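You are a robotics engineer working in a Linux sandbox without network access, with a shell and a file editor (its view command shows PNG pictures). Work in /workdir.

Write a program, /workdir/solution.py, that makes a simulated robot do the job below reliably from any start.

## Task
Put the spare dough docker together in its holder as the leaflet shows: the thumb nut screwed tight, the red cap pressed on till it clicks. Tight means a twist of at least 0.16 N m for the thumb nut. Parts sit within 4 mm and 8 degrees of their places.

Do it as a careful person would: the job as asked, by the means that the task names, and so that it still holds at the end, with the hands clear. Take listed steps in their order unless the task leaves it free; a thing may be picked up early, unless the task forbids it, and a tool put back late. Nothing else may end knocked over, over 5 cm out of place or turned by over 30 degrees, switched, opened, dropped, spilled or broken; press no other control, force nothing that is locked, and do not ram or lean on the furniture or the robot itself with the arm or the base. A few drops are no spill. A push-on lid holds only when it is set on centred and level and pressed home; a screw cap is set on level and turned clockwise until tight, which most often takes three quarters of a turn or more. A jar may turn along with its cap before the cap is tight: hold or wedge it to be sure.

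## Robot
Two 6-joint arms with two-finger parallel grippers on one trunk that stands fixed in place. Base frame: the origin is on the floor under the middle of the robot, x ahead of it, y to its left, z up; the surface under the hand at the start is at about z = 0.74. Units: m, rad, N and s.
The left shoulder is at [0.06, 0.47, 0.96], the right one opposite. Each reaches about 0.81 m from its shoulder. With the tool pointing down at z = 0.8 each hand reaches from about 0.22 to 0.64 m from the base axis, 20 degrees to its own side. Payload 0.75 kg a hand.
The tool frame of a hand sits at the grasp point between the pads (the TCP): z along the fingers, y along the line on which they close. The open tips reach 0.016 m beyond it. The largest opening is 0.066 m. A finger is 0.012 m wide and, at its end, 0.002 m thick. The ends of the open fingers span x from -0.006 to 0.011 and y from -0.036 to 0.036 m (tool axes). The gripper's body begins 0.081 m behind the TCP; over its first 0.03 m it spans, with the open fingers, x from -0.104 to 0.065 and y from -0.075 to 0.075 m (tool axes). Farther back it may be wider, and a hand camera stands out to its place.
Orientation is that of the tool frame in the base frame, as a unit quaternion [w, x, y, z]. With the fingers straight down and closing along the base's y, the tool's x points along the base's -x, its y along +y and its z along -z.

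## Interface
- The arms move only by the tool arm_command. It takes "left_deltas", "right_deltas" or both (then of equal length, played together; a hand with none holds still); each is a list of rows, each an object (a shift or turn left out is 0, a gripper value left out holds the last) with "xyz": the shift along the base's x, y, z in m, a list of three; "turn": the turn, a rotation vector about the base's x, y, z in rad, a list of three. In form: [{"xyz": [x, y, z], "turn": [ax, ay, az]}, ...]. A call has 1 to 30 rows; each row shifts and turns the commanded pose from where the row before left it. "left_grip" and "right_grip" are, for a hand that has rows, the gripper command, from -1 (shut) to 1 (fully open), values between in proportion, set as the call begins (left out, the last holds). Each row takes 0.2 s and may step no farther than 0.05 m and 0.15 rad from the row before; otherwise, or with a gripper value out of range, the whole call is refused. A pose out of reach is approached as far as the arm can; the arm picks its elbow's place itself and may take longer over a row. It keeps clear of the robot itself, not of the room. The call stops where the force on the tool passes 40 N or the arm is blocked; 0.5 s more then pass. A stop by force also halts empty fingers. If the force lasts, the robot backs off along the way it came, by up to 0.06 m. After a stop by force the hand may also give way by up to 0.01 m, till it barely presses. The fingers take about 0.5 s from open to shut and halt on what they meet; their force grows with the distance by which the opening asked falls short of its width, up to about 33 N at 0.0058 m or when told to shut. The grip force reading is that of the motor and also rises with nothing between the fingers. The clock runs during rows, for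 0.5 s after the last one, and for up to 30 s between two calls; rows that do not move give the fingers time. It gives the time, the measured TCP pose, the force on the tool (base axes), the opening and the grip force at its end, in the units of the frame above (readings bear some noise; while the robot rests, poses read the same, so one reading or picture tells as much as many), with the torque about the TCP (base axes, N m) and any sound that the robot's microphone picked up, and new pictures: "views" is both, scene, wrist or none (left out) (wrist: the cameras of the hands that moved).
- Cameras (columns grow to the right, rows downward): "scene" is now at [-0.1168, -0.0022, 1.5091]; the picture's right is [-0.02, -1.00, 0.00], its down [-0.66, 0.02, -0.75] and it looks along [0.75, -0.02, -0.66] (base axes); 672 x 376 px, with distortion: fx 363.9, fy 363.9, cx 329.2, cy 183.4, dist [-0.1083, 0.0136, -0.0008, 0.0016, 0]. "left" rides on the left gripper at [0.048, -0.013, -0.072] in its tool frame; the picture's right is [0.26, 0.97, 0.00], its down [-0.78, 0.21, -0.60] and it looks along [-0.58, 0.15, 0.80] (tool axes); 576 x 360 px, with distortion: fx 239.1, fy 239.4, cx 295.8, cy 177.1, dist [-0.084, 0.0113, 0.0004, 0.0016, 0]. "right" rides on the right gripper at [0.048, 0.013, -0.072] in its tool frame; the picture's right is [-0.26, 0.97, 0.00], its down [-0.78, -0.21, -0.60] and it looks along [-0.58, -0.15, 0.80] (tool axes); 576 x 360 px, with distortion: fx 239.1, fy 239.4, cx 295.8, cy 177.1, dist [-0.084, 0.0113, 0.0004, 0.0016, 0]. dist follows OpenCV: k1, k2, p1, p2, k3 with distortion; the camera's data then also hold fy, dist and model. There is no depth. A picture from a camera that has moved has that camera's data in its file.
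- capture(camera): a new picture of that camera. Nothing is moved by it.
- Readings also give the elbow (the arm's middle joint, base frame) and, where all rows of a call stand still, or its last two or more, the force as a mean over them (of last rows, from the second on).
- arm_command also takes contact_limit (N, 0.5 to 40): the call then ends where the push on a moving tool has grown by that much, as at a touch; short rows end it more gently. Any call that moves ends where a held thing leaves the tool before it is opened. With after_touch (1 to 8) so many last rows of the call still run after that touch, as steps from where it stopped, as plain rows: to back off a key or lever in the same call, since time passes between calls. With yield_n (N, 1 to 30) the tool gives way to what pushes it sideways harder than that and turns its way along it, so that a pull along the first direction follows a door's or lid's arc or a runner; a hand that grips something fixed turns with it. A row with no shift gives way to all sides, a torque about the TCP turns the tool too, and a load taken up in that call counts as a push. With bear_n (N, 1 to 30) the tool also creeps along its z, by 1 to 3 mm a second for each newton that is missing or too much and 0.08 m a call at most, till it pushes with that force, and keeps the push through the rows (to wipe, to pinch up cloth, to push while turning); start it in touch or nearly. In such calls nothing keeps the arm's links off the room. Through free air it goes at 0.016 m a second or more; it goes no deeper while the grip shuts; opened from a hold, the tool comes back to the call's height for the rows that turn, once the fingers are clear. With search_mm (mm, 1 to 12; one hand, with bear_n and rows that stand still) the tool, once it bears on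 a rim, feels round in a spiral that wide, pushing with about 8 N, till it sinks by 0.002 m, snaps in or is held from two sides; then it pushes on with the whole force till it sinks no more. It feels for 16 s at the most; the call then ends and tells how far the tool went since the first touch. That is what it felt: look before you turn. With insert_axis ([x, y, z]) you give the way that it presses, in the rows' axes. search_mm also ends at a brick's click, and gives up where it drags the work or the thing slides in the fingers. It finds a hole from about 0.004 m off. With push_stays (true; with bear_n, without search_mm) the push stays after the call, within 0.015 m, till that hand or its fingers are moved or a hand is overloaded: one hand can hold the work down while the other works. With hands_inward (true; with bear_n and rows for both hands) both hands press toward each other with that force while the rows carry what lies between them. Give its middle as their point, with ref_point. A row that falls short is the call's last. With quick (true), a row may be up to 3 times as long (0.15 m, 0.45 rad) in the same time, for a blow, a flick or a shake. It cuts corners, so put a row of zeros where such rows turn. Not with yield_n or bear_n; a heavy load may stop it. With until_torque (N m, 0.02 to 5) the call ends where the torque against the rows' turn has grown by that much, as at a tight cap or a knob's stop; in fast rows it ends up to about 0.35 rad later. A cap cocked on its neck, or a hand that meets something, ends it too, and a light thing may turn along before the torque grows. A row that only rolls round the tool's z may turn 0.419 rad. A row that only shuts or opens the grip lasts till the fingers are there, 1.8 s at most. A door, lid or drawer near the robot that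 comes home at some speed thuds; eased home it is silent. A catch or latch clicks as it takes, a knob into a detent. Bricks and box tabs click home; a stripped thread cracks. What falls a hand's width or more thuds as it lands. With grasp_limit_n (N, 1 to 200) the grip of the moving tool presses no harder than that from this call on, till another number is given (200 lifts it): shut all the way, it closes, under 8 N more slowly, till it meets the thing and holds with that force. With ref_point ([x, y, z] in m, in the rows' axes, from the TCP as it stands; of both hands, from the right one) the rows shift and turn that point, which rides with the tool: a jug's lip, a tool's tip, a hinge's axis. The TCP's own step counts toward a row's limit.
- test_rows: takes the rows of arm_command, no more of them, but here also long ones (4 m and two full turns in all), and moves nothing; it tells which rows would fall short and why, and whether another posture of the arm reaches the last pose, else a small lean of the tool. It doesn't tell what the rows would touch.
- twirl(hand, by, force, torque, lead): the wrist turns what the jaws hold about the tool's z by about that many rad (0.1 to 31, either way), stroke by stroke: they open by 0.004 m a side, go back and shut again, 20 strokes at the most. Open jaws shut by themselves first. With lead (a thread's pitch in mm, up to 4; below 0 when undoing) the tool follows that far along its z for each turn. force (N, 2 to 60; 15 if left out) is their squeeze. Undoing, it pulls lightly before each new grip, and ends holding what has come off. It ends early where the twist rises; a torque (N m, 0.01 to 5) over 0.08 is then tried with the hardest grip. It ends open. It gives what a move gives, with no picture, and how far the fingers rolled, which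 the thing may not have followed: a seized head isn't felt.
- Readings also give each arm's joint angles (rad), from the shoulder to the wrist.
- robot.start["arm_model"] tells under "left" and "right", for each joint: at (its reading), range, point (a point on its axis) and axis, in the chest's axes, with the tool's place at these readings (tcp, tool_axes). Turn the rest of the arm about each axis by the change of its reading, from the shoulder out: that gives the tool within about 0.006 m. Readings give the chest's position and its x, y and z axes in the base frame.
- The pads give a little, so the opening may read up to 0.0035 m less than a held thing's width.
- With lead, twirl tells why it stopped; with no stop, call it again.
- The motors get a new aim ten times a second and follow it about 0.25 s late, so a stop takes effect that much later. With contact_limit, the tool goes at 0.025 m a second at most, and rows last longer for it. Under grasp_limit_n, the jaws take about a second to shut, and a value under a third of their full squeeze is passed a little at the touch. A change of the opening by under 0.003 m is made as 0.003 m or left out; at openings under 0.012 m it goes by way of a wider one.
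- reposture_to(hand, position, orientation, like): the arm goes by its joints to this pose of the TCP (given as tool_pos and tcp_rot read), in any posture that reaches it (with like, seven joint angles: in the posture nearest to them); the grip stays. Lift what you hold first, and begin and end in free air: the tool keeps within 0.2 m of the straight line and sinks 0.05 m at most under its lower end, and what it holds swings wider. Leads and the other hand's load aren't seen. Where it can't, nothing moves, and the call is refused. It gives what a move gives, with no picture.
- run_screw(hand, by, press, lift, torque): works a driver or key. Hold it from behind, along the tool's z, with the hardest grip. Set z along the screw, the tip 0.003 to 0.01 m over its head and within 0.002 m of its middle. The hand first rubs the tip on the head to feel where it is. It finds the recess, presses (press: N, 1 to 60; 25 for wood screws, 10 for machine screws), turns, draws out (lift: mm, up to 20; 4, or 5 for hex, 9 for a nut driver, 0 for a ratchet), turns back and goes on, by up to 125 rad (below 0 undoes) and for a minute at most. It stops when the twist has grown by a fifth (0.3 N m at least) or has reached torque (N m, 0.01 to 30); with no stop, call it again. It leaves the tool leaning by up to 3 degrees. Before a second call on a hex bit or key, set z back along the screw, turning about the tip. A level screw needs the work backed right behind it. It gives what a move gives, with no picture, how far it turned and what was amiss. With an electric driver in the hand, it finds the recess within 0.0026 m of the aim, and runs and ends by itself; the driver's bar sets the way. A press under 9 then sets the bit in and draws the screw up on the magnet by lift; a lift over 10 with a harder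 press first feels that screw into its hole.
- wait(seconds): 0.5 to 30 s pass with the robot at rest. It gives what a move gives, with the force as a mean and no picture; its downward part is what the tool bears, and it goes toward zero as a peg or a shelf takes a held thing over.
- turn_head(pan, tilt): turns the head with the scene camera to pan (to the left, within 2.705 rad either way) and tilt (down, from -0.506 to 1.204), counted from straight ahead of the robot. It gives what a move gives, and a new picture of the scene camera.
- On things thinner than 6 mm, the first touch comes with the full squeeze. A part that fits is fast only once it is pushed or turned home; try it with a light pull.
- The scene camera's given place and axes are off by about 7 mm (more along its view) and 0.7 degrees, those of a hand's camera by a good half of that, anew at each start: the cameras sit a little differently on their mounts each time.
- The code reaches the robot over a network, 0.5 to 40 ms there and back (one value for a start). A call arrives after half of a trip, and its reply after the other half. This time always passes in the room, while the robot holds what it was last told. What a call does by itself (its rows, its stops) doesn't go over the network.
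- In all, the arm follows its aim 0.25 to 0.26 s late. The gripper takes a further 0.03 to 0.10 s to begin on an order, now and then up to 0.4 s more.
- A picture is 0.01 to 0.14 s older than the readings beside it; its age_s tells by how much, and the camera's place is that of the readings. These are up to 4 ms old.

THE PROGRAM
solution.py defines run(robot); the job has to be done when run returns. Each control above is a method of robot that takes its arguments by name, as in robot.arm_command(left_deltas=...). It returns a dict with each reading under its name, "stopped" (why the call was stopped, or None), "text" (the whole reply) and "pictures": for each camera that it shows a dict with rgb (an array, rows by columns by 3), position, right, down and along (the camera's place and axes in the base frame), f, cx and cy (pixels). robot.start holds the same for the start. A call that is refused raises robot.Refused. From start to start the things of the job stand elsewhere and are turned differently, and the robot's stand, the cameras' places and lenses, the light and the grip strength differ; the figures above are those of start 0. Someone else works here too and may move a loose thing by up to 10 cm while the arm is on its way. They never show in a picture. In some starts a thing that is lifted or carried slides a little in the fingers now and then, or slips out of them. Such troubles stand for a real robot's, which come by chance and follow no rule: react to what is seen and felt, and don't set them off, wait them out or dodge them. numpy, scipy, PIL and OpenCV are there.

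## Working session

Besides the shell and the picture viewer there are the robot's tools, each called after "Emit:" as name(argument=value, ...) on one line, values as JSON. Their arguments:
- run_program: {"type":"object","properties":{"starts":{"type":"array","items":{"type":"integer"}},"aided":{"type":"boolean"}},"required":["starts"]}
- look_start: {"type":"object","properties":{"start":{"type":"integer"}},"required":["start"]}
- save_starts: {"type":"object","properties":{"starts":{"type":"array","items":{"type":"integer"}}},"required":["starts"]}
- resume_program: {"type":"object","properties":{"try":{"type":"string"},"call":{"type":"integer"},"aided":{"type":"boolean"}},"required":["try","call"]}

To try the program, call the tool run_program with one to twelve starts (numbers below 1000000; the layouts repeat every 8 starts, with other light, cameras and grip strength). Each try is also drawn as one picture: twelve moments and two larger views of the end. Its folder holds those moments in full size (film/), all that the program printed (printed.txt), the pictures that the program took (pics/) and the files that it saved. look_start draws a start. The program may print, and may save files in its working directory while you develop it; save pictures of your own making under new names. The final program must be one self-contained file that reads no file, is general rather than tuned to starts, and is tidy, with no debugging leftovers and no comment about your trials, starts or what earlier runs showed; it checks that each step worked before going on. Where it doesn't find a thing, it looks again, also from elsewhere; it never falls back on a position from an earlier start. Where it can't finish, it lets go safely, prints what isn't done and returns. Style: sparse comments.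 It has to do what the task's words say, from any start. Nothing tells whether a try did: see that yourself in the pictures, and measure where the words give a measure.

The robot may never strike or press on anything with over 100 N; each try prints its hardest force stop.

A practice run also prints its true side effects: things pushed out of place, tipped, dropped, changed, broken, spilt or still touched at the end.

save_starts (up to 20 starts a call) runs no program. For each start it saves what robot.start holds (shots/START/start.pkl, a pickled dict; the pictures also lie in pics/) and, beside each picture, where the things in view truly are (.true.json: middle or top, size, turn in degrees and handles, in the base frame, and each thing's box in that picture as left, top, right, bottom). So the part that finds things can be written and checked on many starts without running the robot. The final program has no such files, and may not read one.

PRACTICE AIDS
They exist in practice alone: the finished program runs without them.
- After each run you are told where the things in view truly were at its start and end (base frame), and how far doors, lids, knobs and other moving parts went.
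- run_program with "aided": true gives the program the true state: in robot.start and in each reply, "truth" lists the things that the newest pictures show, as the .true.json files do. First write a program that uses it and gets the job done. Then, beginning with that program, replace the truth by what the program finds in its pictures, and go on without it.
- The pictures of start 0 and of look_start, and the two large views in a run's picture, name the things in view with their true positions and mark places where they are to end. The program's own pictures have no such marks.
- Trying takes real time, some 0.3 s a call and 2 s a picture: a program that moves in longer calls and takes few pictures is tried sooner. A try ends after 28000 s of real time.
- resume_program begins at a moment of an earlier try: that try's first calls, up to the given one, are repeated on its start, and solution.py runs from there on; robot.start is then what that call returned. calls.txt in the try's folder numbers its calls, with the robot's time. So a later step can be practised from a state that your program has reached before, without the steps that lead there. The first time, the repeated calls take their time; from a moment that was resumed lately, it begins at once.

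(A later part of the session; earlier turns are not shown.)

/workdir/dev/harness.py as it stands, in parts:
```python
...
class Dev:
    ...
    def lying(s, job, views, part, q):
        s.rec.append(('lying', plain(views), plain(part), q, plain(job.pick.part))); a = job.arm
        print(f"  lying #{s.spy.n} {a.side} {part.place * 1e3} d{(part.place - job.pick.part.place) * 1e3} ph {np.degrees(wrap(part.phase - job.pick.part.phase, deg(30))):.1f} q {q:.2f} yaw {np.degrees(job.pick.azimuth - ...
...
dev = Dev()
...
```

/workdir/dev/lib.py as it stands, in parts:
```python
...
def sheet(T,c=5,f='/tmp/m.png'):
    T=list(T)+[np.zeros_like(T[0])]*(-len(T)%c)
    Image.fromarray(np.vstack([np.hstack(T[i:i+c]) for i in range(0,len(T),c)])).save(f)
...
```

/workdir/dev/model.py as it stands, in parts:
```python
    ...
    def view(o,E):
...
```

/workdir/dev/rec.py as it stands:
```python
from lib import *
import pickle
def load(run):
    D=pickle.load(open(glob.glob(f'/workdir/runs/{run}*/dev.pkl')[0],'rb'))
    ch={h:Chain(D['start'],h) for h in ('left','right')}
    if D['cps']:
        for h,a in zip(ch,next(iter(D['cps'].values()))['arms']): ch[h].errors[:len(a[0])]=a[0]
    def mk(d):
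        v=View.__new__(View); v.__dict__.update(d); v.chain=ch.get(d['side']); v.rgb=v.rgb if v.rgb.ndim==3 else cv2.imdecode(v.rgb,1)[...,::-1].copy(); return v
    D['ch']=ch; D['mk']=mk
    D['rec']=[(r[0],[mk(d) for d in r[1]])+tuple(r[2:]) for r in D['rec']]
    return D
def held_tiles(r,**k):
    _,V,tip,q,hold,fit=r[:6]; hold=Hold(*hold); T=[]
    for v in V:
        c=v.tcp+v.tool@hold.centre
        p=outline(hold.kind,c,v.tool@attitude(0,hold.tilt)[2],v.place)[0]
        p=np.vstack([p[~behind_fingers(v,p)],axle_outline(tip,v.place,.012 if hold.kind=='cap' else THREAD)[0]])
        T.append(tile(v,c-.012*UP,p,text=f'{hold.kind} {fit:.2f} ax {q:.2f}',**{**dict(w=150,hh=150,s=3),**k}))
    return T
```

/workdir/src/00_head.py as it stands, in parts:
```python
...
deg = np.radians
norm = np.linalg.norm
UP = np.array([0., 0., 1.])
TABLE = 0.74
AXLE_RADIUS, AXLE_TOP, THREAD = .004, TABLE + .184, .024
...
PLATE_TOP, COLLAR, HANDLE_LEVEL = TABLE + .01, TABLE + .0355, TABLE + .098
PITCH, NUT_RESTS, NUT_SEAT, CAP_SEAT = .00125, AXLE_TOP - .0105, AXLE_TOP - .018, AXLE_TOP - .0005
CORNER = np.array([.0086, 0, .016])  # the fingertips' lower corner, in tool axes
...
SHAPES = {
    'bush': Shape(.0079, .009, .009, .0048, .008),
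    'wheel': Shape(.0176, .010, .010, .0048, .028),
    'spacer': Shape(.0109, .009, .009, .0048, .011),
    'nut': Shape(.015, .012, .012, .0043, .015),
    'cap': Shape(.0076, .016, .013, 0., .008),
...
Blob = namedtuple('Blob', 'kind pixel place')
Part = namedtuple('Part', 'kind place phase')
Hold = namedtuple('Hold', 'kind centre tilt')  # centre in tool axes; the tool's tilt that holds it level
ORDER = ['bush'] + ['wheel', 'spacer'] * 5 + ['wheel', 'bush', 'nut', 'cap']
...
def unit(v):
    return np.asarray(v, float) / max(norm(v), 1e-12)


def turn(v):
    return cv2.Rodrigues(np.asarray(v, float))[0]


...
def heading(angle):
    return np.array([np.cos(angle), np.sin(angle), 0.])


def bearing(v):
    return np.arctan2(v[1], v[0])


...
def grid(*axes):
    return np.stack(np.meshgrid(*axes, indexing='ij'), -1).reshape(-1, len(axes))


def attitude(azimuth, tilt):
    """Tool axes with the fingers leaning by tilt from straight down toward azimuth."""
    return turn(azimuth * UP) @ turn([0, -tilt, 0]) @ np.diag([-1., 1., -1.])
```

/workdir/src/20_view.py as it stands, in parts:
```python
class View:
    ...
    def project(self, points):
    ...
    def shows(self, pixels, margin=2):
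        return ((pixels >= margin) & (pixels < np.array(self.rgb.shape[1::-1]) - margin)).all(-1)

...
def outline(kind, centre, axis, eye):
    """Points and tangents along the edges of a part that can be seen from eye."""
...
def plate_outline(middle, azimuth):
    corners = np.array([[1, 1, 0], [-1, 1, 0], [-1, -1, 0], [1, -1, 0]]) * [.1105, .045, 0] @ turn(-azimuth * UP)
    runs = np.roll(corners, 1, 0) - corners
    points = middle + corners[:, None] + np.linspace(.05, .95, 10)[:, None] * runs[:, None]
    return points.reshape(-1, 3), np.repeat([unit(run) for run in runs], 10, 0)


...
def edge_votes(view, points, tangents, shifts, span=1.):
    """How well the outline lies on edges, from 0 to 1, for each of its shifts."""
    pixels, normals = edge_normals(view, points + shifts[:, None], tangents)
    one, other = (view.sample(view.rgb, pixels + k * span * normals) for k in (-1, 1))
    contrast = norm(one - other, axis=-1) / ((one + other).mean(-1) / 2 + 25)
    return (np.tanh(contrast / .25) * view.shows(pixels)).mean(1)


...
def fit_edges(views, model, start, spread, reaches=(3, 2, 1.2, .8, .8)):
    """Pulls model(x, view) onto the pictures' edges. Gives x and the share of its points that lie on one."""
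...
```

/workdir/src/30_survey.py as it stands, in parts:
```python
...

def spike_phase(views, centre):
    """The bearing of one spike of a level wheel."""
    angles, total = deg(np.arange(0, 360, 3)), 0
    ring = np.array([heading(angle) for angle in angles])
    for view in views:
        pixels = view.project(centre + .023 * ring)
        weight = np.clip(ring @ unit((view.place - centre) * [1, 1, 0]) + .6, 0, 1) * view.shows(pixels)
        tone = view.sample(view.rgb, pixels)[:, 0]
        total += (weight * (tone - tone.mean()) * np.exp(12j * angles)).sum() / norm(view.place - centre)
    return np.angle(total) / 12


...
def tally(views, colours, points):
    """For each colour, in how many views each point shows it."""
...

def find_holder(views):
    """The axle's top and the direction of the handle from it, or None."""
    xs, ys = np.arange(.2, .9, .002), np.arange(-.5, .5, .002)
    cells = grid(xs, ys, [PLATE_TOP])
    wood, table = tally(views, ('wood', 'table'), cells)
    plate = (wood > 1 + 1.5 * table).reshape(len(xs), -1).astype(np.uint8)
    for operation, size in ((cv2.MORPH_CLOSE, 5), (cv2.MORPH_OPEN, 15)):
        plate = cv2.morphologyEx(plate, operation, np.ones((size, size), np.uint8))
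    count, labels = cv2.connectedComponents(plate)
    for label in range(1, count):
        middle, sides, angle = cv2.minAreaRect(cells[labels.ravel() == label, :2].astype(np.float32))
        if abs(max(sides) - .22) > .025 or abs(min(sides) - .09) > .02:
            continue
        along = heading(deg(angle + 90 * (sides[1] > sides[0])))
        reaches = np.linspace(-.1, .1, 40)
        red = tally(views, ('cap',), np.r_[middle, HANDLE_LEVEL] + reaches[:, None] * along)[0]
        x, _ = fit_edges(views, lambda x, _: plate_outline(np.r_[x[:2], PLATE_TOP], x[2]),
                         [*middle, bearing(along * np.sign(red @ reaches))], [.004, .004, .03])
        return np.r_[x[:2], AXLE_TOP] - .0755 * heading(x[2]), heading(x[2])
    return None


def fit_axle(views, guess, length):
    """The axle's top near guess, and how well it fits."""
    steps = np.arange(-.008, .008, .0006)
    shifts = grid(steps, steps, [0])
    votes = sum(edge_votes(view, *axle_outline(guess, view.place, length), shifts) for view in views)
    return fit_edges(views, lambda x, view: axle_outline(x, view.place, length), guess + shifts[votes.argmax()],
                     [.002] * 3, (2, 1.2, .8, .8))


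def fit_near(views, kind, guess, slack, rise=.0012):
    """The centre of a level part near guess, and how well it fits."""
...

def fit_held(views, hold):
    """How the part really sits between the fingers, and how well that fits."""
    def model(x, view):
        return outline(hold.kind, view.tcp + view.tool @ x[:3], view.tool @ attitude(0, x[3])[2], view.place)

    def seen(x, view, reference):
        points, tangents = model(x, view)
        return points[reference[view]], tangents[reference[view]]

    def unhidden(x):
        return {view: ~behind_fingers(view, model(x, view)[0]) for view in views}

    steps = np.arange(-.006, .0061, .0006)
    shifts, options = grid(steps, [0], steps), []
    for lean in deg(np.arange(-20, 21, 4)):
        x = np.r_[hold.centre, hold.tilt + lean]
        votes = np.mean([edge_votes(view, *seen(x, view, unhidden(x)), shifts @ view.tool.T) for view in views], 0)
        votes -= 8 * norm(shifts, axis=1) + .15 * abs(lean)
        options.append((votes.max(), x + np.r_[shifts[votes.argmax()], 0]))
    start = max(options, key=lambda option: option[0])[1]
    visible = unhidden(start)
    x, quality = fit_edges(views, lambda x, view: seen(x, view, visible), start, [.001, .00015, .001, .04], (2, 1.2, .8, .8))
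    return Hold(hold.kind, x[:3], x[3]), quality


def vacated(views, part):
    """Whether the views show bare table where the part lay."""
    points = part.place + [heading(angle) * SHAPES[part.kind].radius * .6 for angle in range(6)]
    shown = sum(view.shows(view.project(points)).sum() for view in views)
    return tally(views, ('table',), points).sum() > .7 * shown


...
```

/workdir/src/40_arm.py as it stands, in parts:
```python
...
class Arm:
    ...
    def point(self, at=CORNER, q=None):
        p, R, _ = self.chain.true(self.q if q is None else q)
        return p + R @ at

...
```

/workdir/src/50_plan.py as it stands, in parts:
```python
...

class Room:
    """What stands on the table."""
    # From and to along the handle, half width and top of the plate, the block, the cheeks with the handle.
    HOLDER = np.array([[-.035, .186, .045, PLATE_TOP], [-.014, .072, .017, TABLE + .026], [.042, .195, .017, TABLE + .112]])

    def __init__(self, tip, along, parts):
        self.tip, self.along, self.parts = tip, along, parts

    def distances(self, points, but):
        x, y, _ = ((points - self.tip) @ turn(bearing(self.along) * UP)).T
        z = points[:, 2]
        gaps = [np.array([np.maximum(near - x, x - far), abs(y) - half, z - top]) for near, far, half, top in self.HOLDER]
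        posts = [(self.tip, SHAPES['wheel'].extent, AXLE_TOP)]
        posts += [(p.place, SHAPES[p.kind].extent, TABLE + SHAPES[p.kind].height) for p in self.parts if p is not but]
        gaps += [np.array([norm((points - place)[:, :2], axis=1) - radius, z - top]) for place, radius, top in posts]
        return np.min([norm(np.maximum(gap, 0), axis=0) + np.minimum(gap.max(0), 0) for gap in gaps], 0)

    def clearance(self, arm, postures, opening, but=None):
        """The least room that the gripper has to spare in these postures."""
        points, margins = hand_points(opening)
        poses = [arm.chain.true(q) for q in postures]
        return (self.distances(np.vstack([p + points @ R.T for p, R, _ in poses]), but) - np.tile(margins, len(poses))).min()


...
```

View /tmp/m.png

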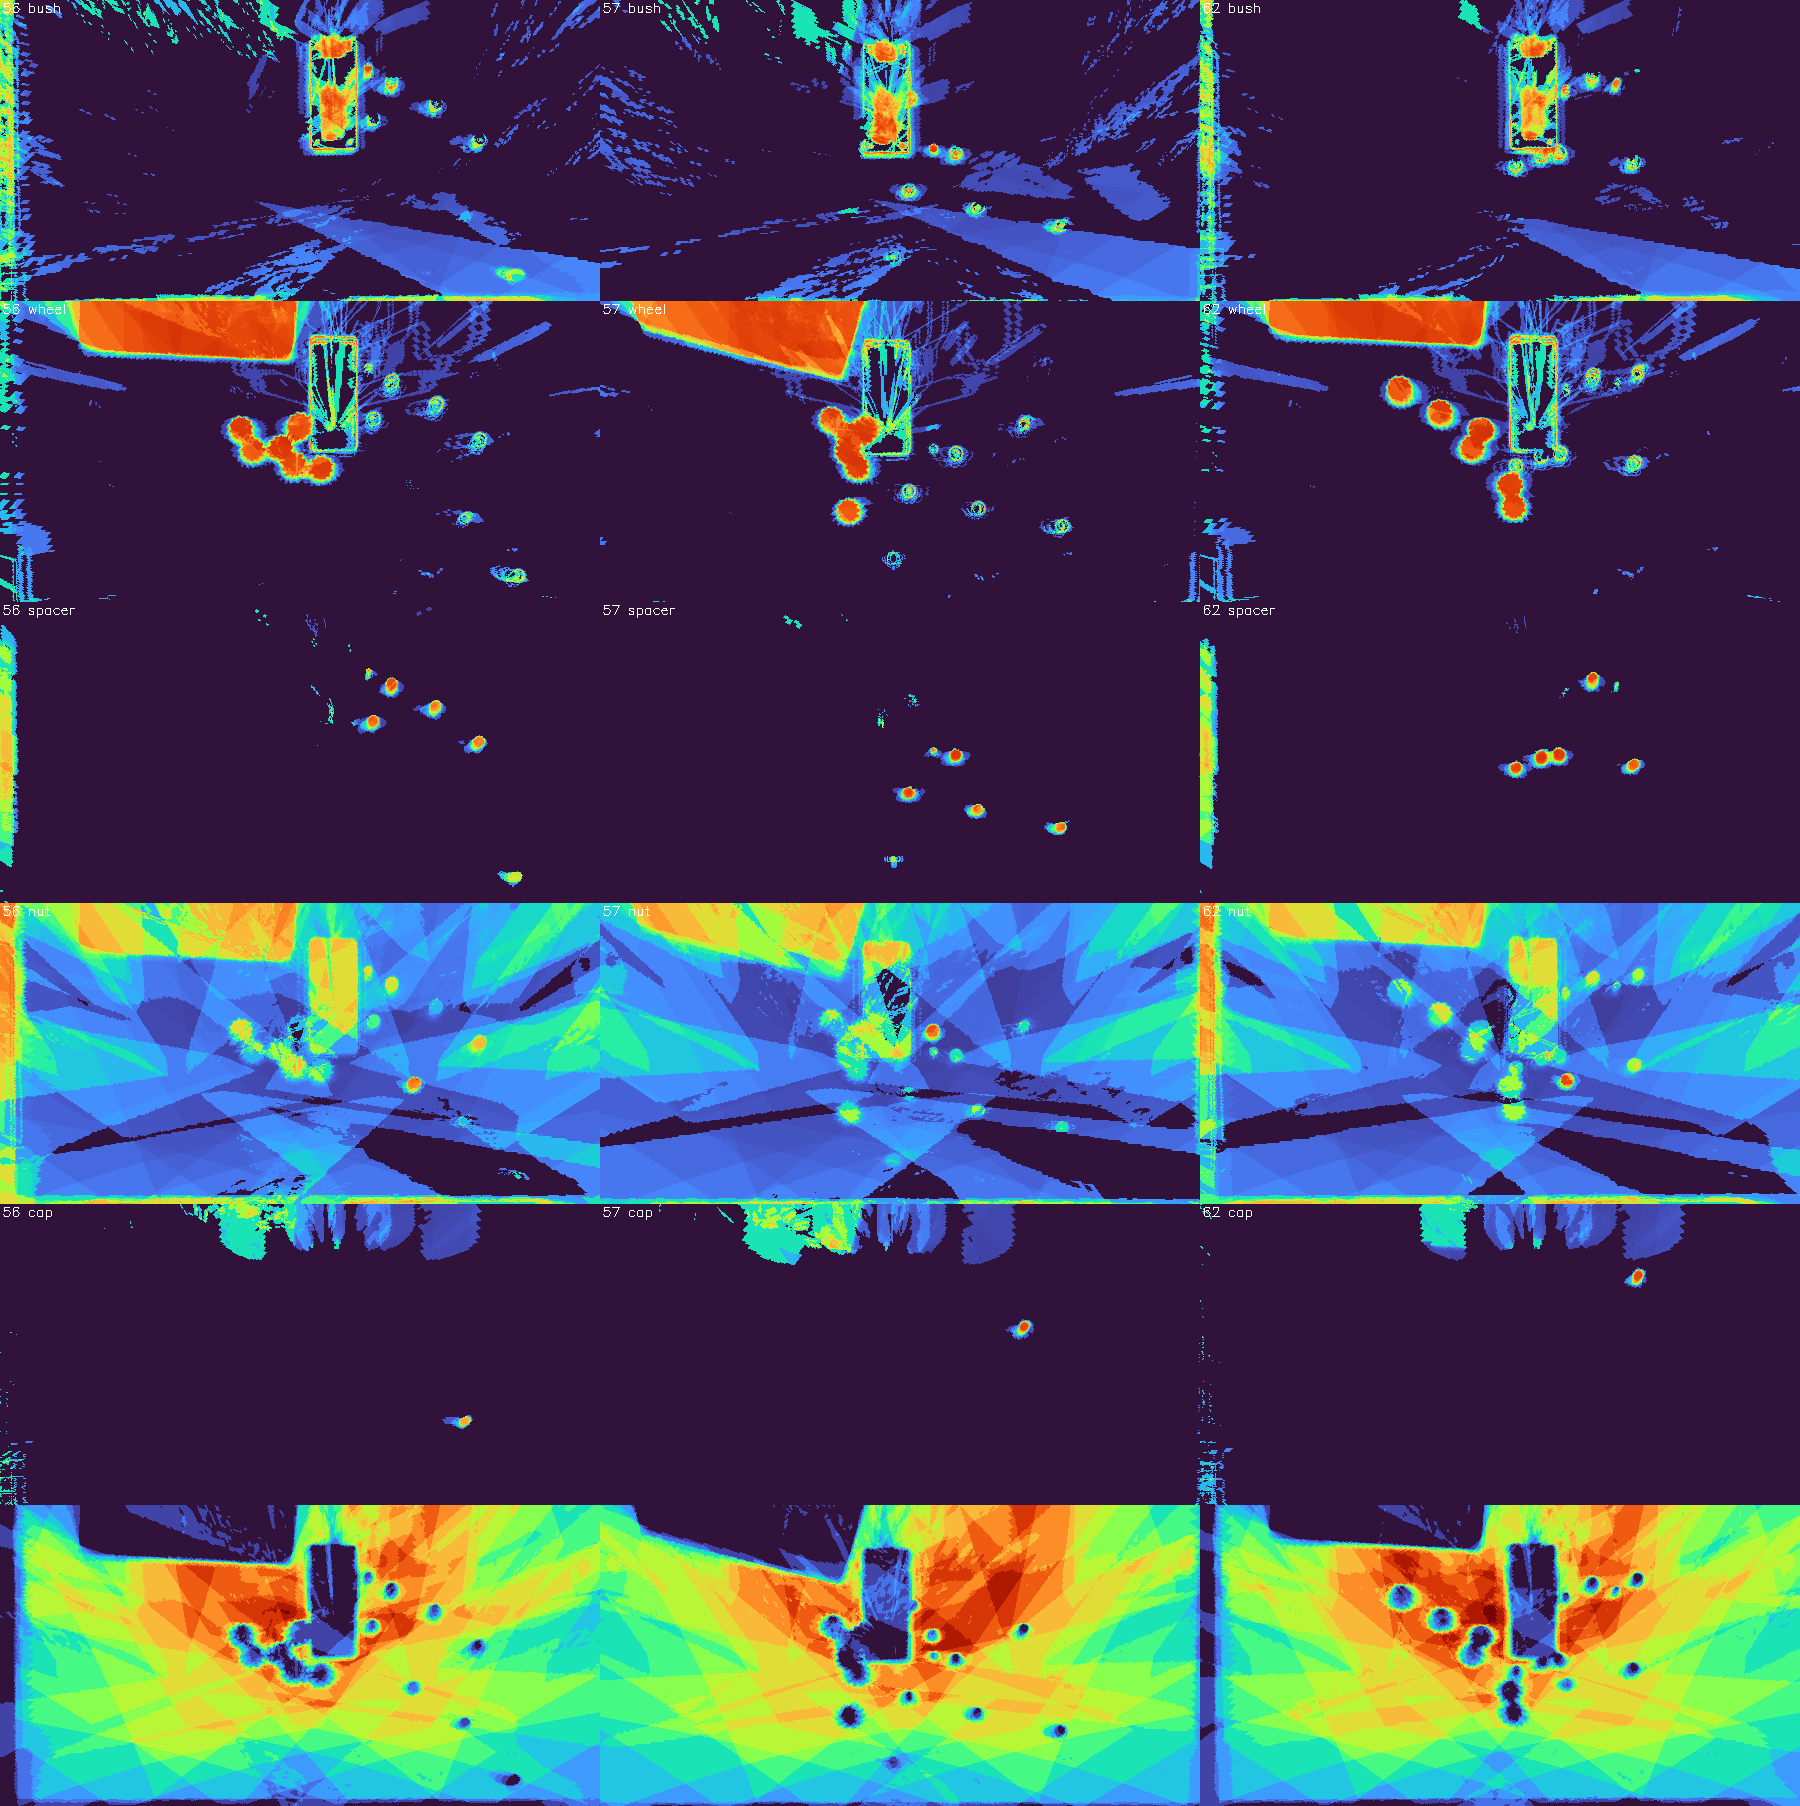

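```bash
cd /workdir; python3 - <<'E'
import re
def sub(f, a, b, n=1):
    s=open(f).read(); assert s.count(a)>=1, (f,a); assert n!=1 or s.count(a)==1, (f,a,s.count(a)); open(f,'w').write(s.replace(a,b))
H,V,S,A,P,J=['src/'+x for x in ('00_head.py','20_view.py','30_survey.py','40_arm.py','50_plan.py','60_job.py')]
sub(H,"Part = namedtuple('Part', 'kind place phase')\n","Part = namedtuple('Part', 'kind place phase axis', defaults=(0, UP))\nBox = namedtuple('Box', 'middle azimuth halves top')\n")
sub(H,'''def attitude(azimuth, tilt):''','''def half_height(kind, axis):
    """How far a part's centre is above its lowest point."""
    return SHAPES[kind].radius * norm(axis[:2]) + SHAPES[kind].height / 2 * abs(axis[2])


def toppled(part):
    return part.axis[2] < .5


def attitude(azimuth, tilt):''')
sub(S,'''def spike_phase(views, centre):
    """The bearing of one spike of a level wheel."""
    angles, total = deg(np.arange(0, 360, 3)), 0
    ring = np.array([heading(angle) for angle in angles])
''','''def spike_phase(views, centre, axis=UP):
    """The bearing of one spike of a wheel."""
    angles, total = deg(np.arange(0, 360, 3)), 0
    ring = np.array([heading(angle) for angle in angles]) @ turn(np.cross(axis, UP))
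''')
s=open(S).read()
a=s.index('def find_holder'); b=s.index('def fit_axle')
s=s[:a]+'''def find_patches(views, colour, level, width):
    """Boxes, lengthwise along their azimuth, around the patches of this colour that are at least so wide."""
    xs, ys = np.arange(.2, .9, .002), np.arange(-.55, .55, .002)
    cells = grid(xs, ys, [level])
    hits, table = tally(views, (colour, 'table'), cells)
    mask = (hits > 1 + 1.5 * table).reshape(len(xs), -1).astype(np.uint8)
    for operation, size in ((cv2.MORPH_CLOSE, 5), (cv2.MORPH_OPEN, round(width / .002))):
        mask = cv2.morphologyEx(mask, operation, np.ones((size, size), np.uint8))
    count, labels = cv2.connectedComponents(mask)
    for label in range(1, count):
        middle, sides, angle = cv2.minAreaRect(cells[labels.ravel() == label, :2].astype(np.float32))
        yield Box(np.r_[middle, level], deg(angle + 90 * (sides[1] > sides[0])), np.sort(sides)[::-1] / 2, level)


def find_holder(views):
    """The axle's top and the bearing of the handle from it, or None."""
    for plate in find_patches(views, 'wood', PLATE_TOP, .03):
        if (abs(plate.halves - PLATE_HALVES) < [.0125, .01]).all():
            reaches, along = np.linspace(-.1, .1, 40), heading(plate.azimuth)
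            red = tally(views, ('cap',), np.r_[plate.middle[:2], HANDLE_LEVEL] + reaches[:, None] * along)[0]
            x, _ = fit_edges(views, lambda x, _: plate_outline(np.r_[x[:2], PLATE_TOP], x[2]),
                             [*plate.middle[:2], bearing(along * np.sign(red @ reaches))], [.004, .004, .03])
            return np.r_[x[:2], AXLE_TOP] - .0755 * heading(x[2]), x[2]
    return None


def find_leaflets(views):
    return [patch._replace(top=TABLE + .27) for patch in find_patches(views, 'wheel', TABLE + .005, .07)]


def find_strays(views, kind, room):
    """Places that show this kind's colour where nothing is known to be; the likeliest first."""
    xs, ys, radius = np.arange(.22, .8, .002), np.arange(-.55, .55, .002), SHAPES[kind].radius
    cells = grid(xs, ys, [PLATE_TOP + .001])
    shown = sum(view.shows(view.project(cells)) for view in views)
    share = tally(views, (kind,), cells)[0] / (shown + 1) * (room.distances(cells, inset=.004) > 0)
    share = cv2.GaussianBlur(share.reshape(len(xs), -1), (0, 0), radius / .005).ravel()
    for _ in range(4):
        if share.max() > .3:
            place = cells[share.argmax()]
            share[norm(cells - place, axis=1) < 1.8 * radius] = 0
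            yield Part(kind, np.r_[place[:2], PLATE_TOP + SHAPES[kind].height / 2])


'''+s[b:]
a=s.index('def fit_held')
s=s[:a]+'''def fit_fallen(views, kind, guess):
    """The centre and axis of a part near guess that may lean on something or lie on its side, and how well they fit."""
    axes = [UP] + [turn(heading(angle) * deg(lean)) @ UP for lean in (10, 20) for angle in deg(np.arange(0, 360, 45))]
    if kind != 'wheel':
        axes += [heading(angle) for angle in deg(np.arange(0, 360 if kind == 'cap' else 180, 15))]
    steps = np.arange(-.012, .0121, .0012)
    shifts, options = grid(steps, steps, np.arange(0, .0121, .002)), []
    for axis in axes:
        lowest = np.r_[guess[:2], TABLE + half_height(kind, axis)]
        votes = sum(edge_votes(view, *outline(kind, lowest, axis, view.place), shifts, 1.5) for view in views)
        options.append((votes.max(), np.r_[lowest + shifts[votes.argmax()], axis]))
    fits = [fit_edges(views, lambda x, view: outline(kind, x[:3], unit(x[3:]), view.place), start,
                      [.002] * 3 + [.1] * 3, (2, 1.2, .8, .8))
            for _, start in sorted(options, key=lambda option: -option[0])[:6]]
    x, quality = max(fits, key=lambda fit: fit[1])
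    return x[:3], unit(x[3:]), quality


def fit_part(views, kind, guess):
    """The part near guess as it lies, or None."""
    (place, quality), axis = fit_near(views, kind, np.r_[guess[:2], TABLE + SHAPES[kind].height / 2], .01, .0036), UP
    if quality < .75:
        fallen = fit_fallen(views, kind, guess)
        if fallen[2] > quality + .08:
            place, axis, quality = fallen
    part = Part(kind, place, spike_phase(views, place, axis) if kind == 'wheel' else 0, axis)
    dev.lying(views, part, quality, guess)  #DEV
    return part if quality > .5 and not vacated(views[-1:], part) else None


'''+s[a:]
open(S,'w').write(s)
sub(H,"PITCH, NUT_RESTS","PLATE_HALVES = np.array([.1105, .045])\nPITCH, NUT_RESTS")
sub(V,"* [.1105, .045, 0] @","* np.r_[PLATE_HALVES, 0] @")
s=open(P).read()
a=s.index('class Room'); b=s.index('    def clearance')
s=s[:a]+'''class Room:
    """What stands on the table."""
    # Middle along the handle, half length, half width and top of the plate, the block, the cheeks with the handle.
    HOLDER = [(.0755, *PLATE_HALVES, PLATE_TOP), (.029, .043, .017, TABLE + .026), (.1185, .0765, .017, TABLE + .112)]

    def __init__(self, tip, azimuth, leaflets, parts):
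        self.tip, self.parts = tip, parts
        self.boxes = leaflets + [Box(tip + middle * heading(azimuth), azimuth, halves, top)
                                 for middle, *halves, top in self.HOLDER]

    def distances(self, points, but=None, inset=0):
        z = points[:, 2]
        gaps = [np.vstack([(abs((points - box.middle) @ turn(box.azimuth * UP))[:, :2] - box.halves).T, z - box.top])
                for box in self.boxes]
        posts = [(self.tip, SHAPES['wheel'].extent, AXLE_TOP)]
        posts += [(part.place, SHAPES[part.kind].extent, part.place[2] + half_height(part.kind, part.axis))
                  for part in self.parts if part is not but]
        gaps += [np.array([norm((points - place)[:, :2], axis=1) - radius, z - top]) for place, radius, top in posts]
        return np.min([norm(np.maximum(gap, 0), axis=0) + np.minimum(gap.max(0), 0) for gap in gaps], 0)

'''+s[b:]
open(P,'w').write(s)
E
cat > /tmp/t3.py <<'E'
from rec import *
T=[]
for s in range(56,64):
    D=load(f'025_start{s}')
    V=[r for r in D['rec'] if r[0]=='survey'][0][1]
    L=find_leaflets(V); print(s, find_holder(V), [(b.middle[:2],np.degrees(b.azimuth).round(),b.halves) for b in L])
    v=D['mk']([r for r in D['rec'] if r[0]=='survey'][0][2]); im=v.rgb.copy()
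    for b in L:
        c=b.middle+(np.array([[1, 1, 0], [-1, 1, 0], [-1, -1, 0], [1, -1, 0]])*np.r_[b.halves,0])@turn(-b.azimuth*UP)
        cv2.polylines(im,[v.project(c).round().astype(np.int32)],True,(255,0,255),1)
    T.append(im[20:260,100:500])
sheet(T,4)
E
cd dev; time PYTHONPATH=$PYTHONPATH:/workdir/dev python3 /tmp/t3.py
```

```text
56 (array([ 0.54, -0.07,  0.92]), np.float64(0.0013996529265245343)) [(array([0.8 , 0.26]), np.float64(90.0), array([0.26, 0.1 ]))]
57 (array([0.53, 0.03, 0.92]), np.float64(0.0001211006442156004)) [(array([0.78, 0.31]), np.float64(90.0), array([0.23, 0.11]))]
58 (array([0.54, 0.03, 0.92]), np.float64(0.009940523826925896)) [(array([0.83, 0.3 ]), np.float64(90.0), array([0.25, 0.06]))]
59 (array([0.53, 0.04, 0.92]), np.float64(0.018514504136469257)) [(array([0.81, 0.33]), np.float64(90.0), array([0.22, 0.09]))]
60 (array([ 0.53, -0.07,  0.92]), np.float64(-0.009396530751487735)) [(array([0.84, 0.14]), np.float64(90.0), array([0.22, 0.06]))]
61 (array([ 0.54, -0.07,  0.92]), np.float64(0.005040414274798147)) [(array([0.78, 0.28]), np.float64(90.0), array([0.24, 0.12]))]
62 (array([ 0.54, -0.07,  0.92]), np.float64(0.004715376770677164)) [(array([0.81, 0.28]), np.float64(90.0), array([0.26, 0.09]))]
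63 (array([0.54, 0.03, 0.92]), np.float64(0.0007864958553029297)) [(array([0.82, 0.3 ]), np.float64(90.0), array([0.25, 0.07]))]
real	0m8.109s
user	0m13.941s
sys	0m0.136s
```

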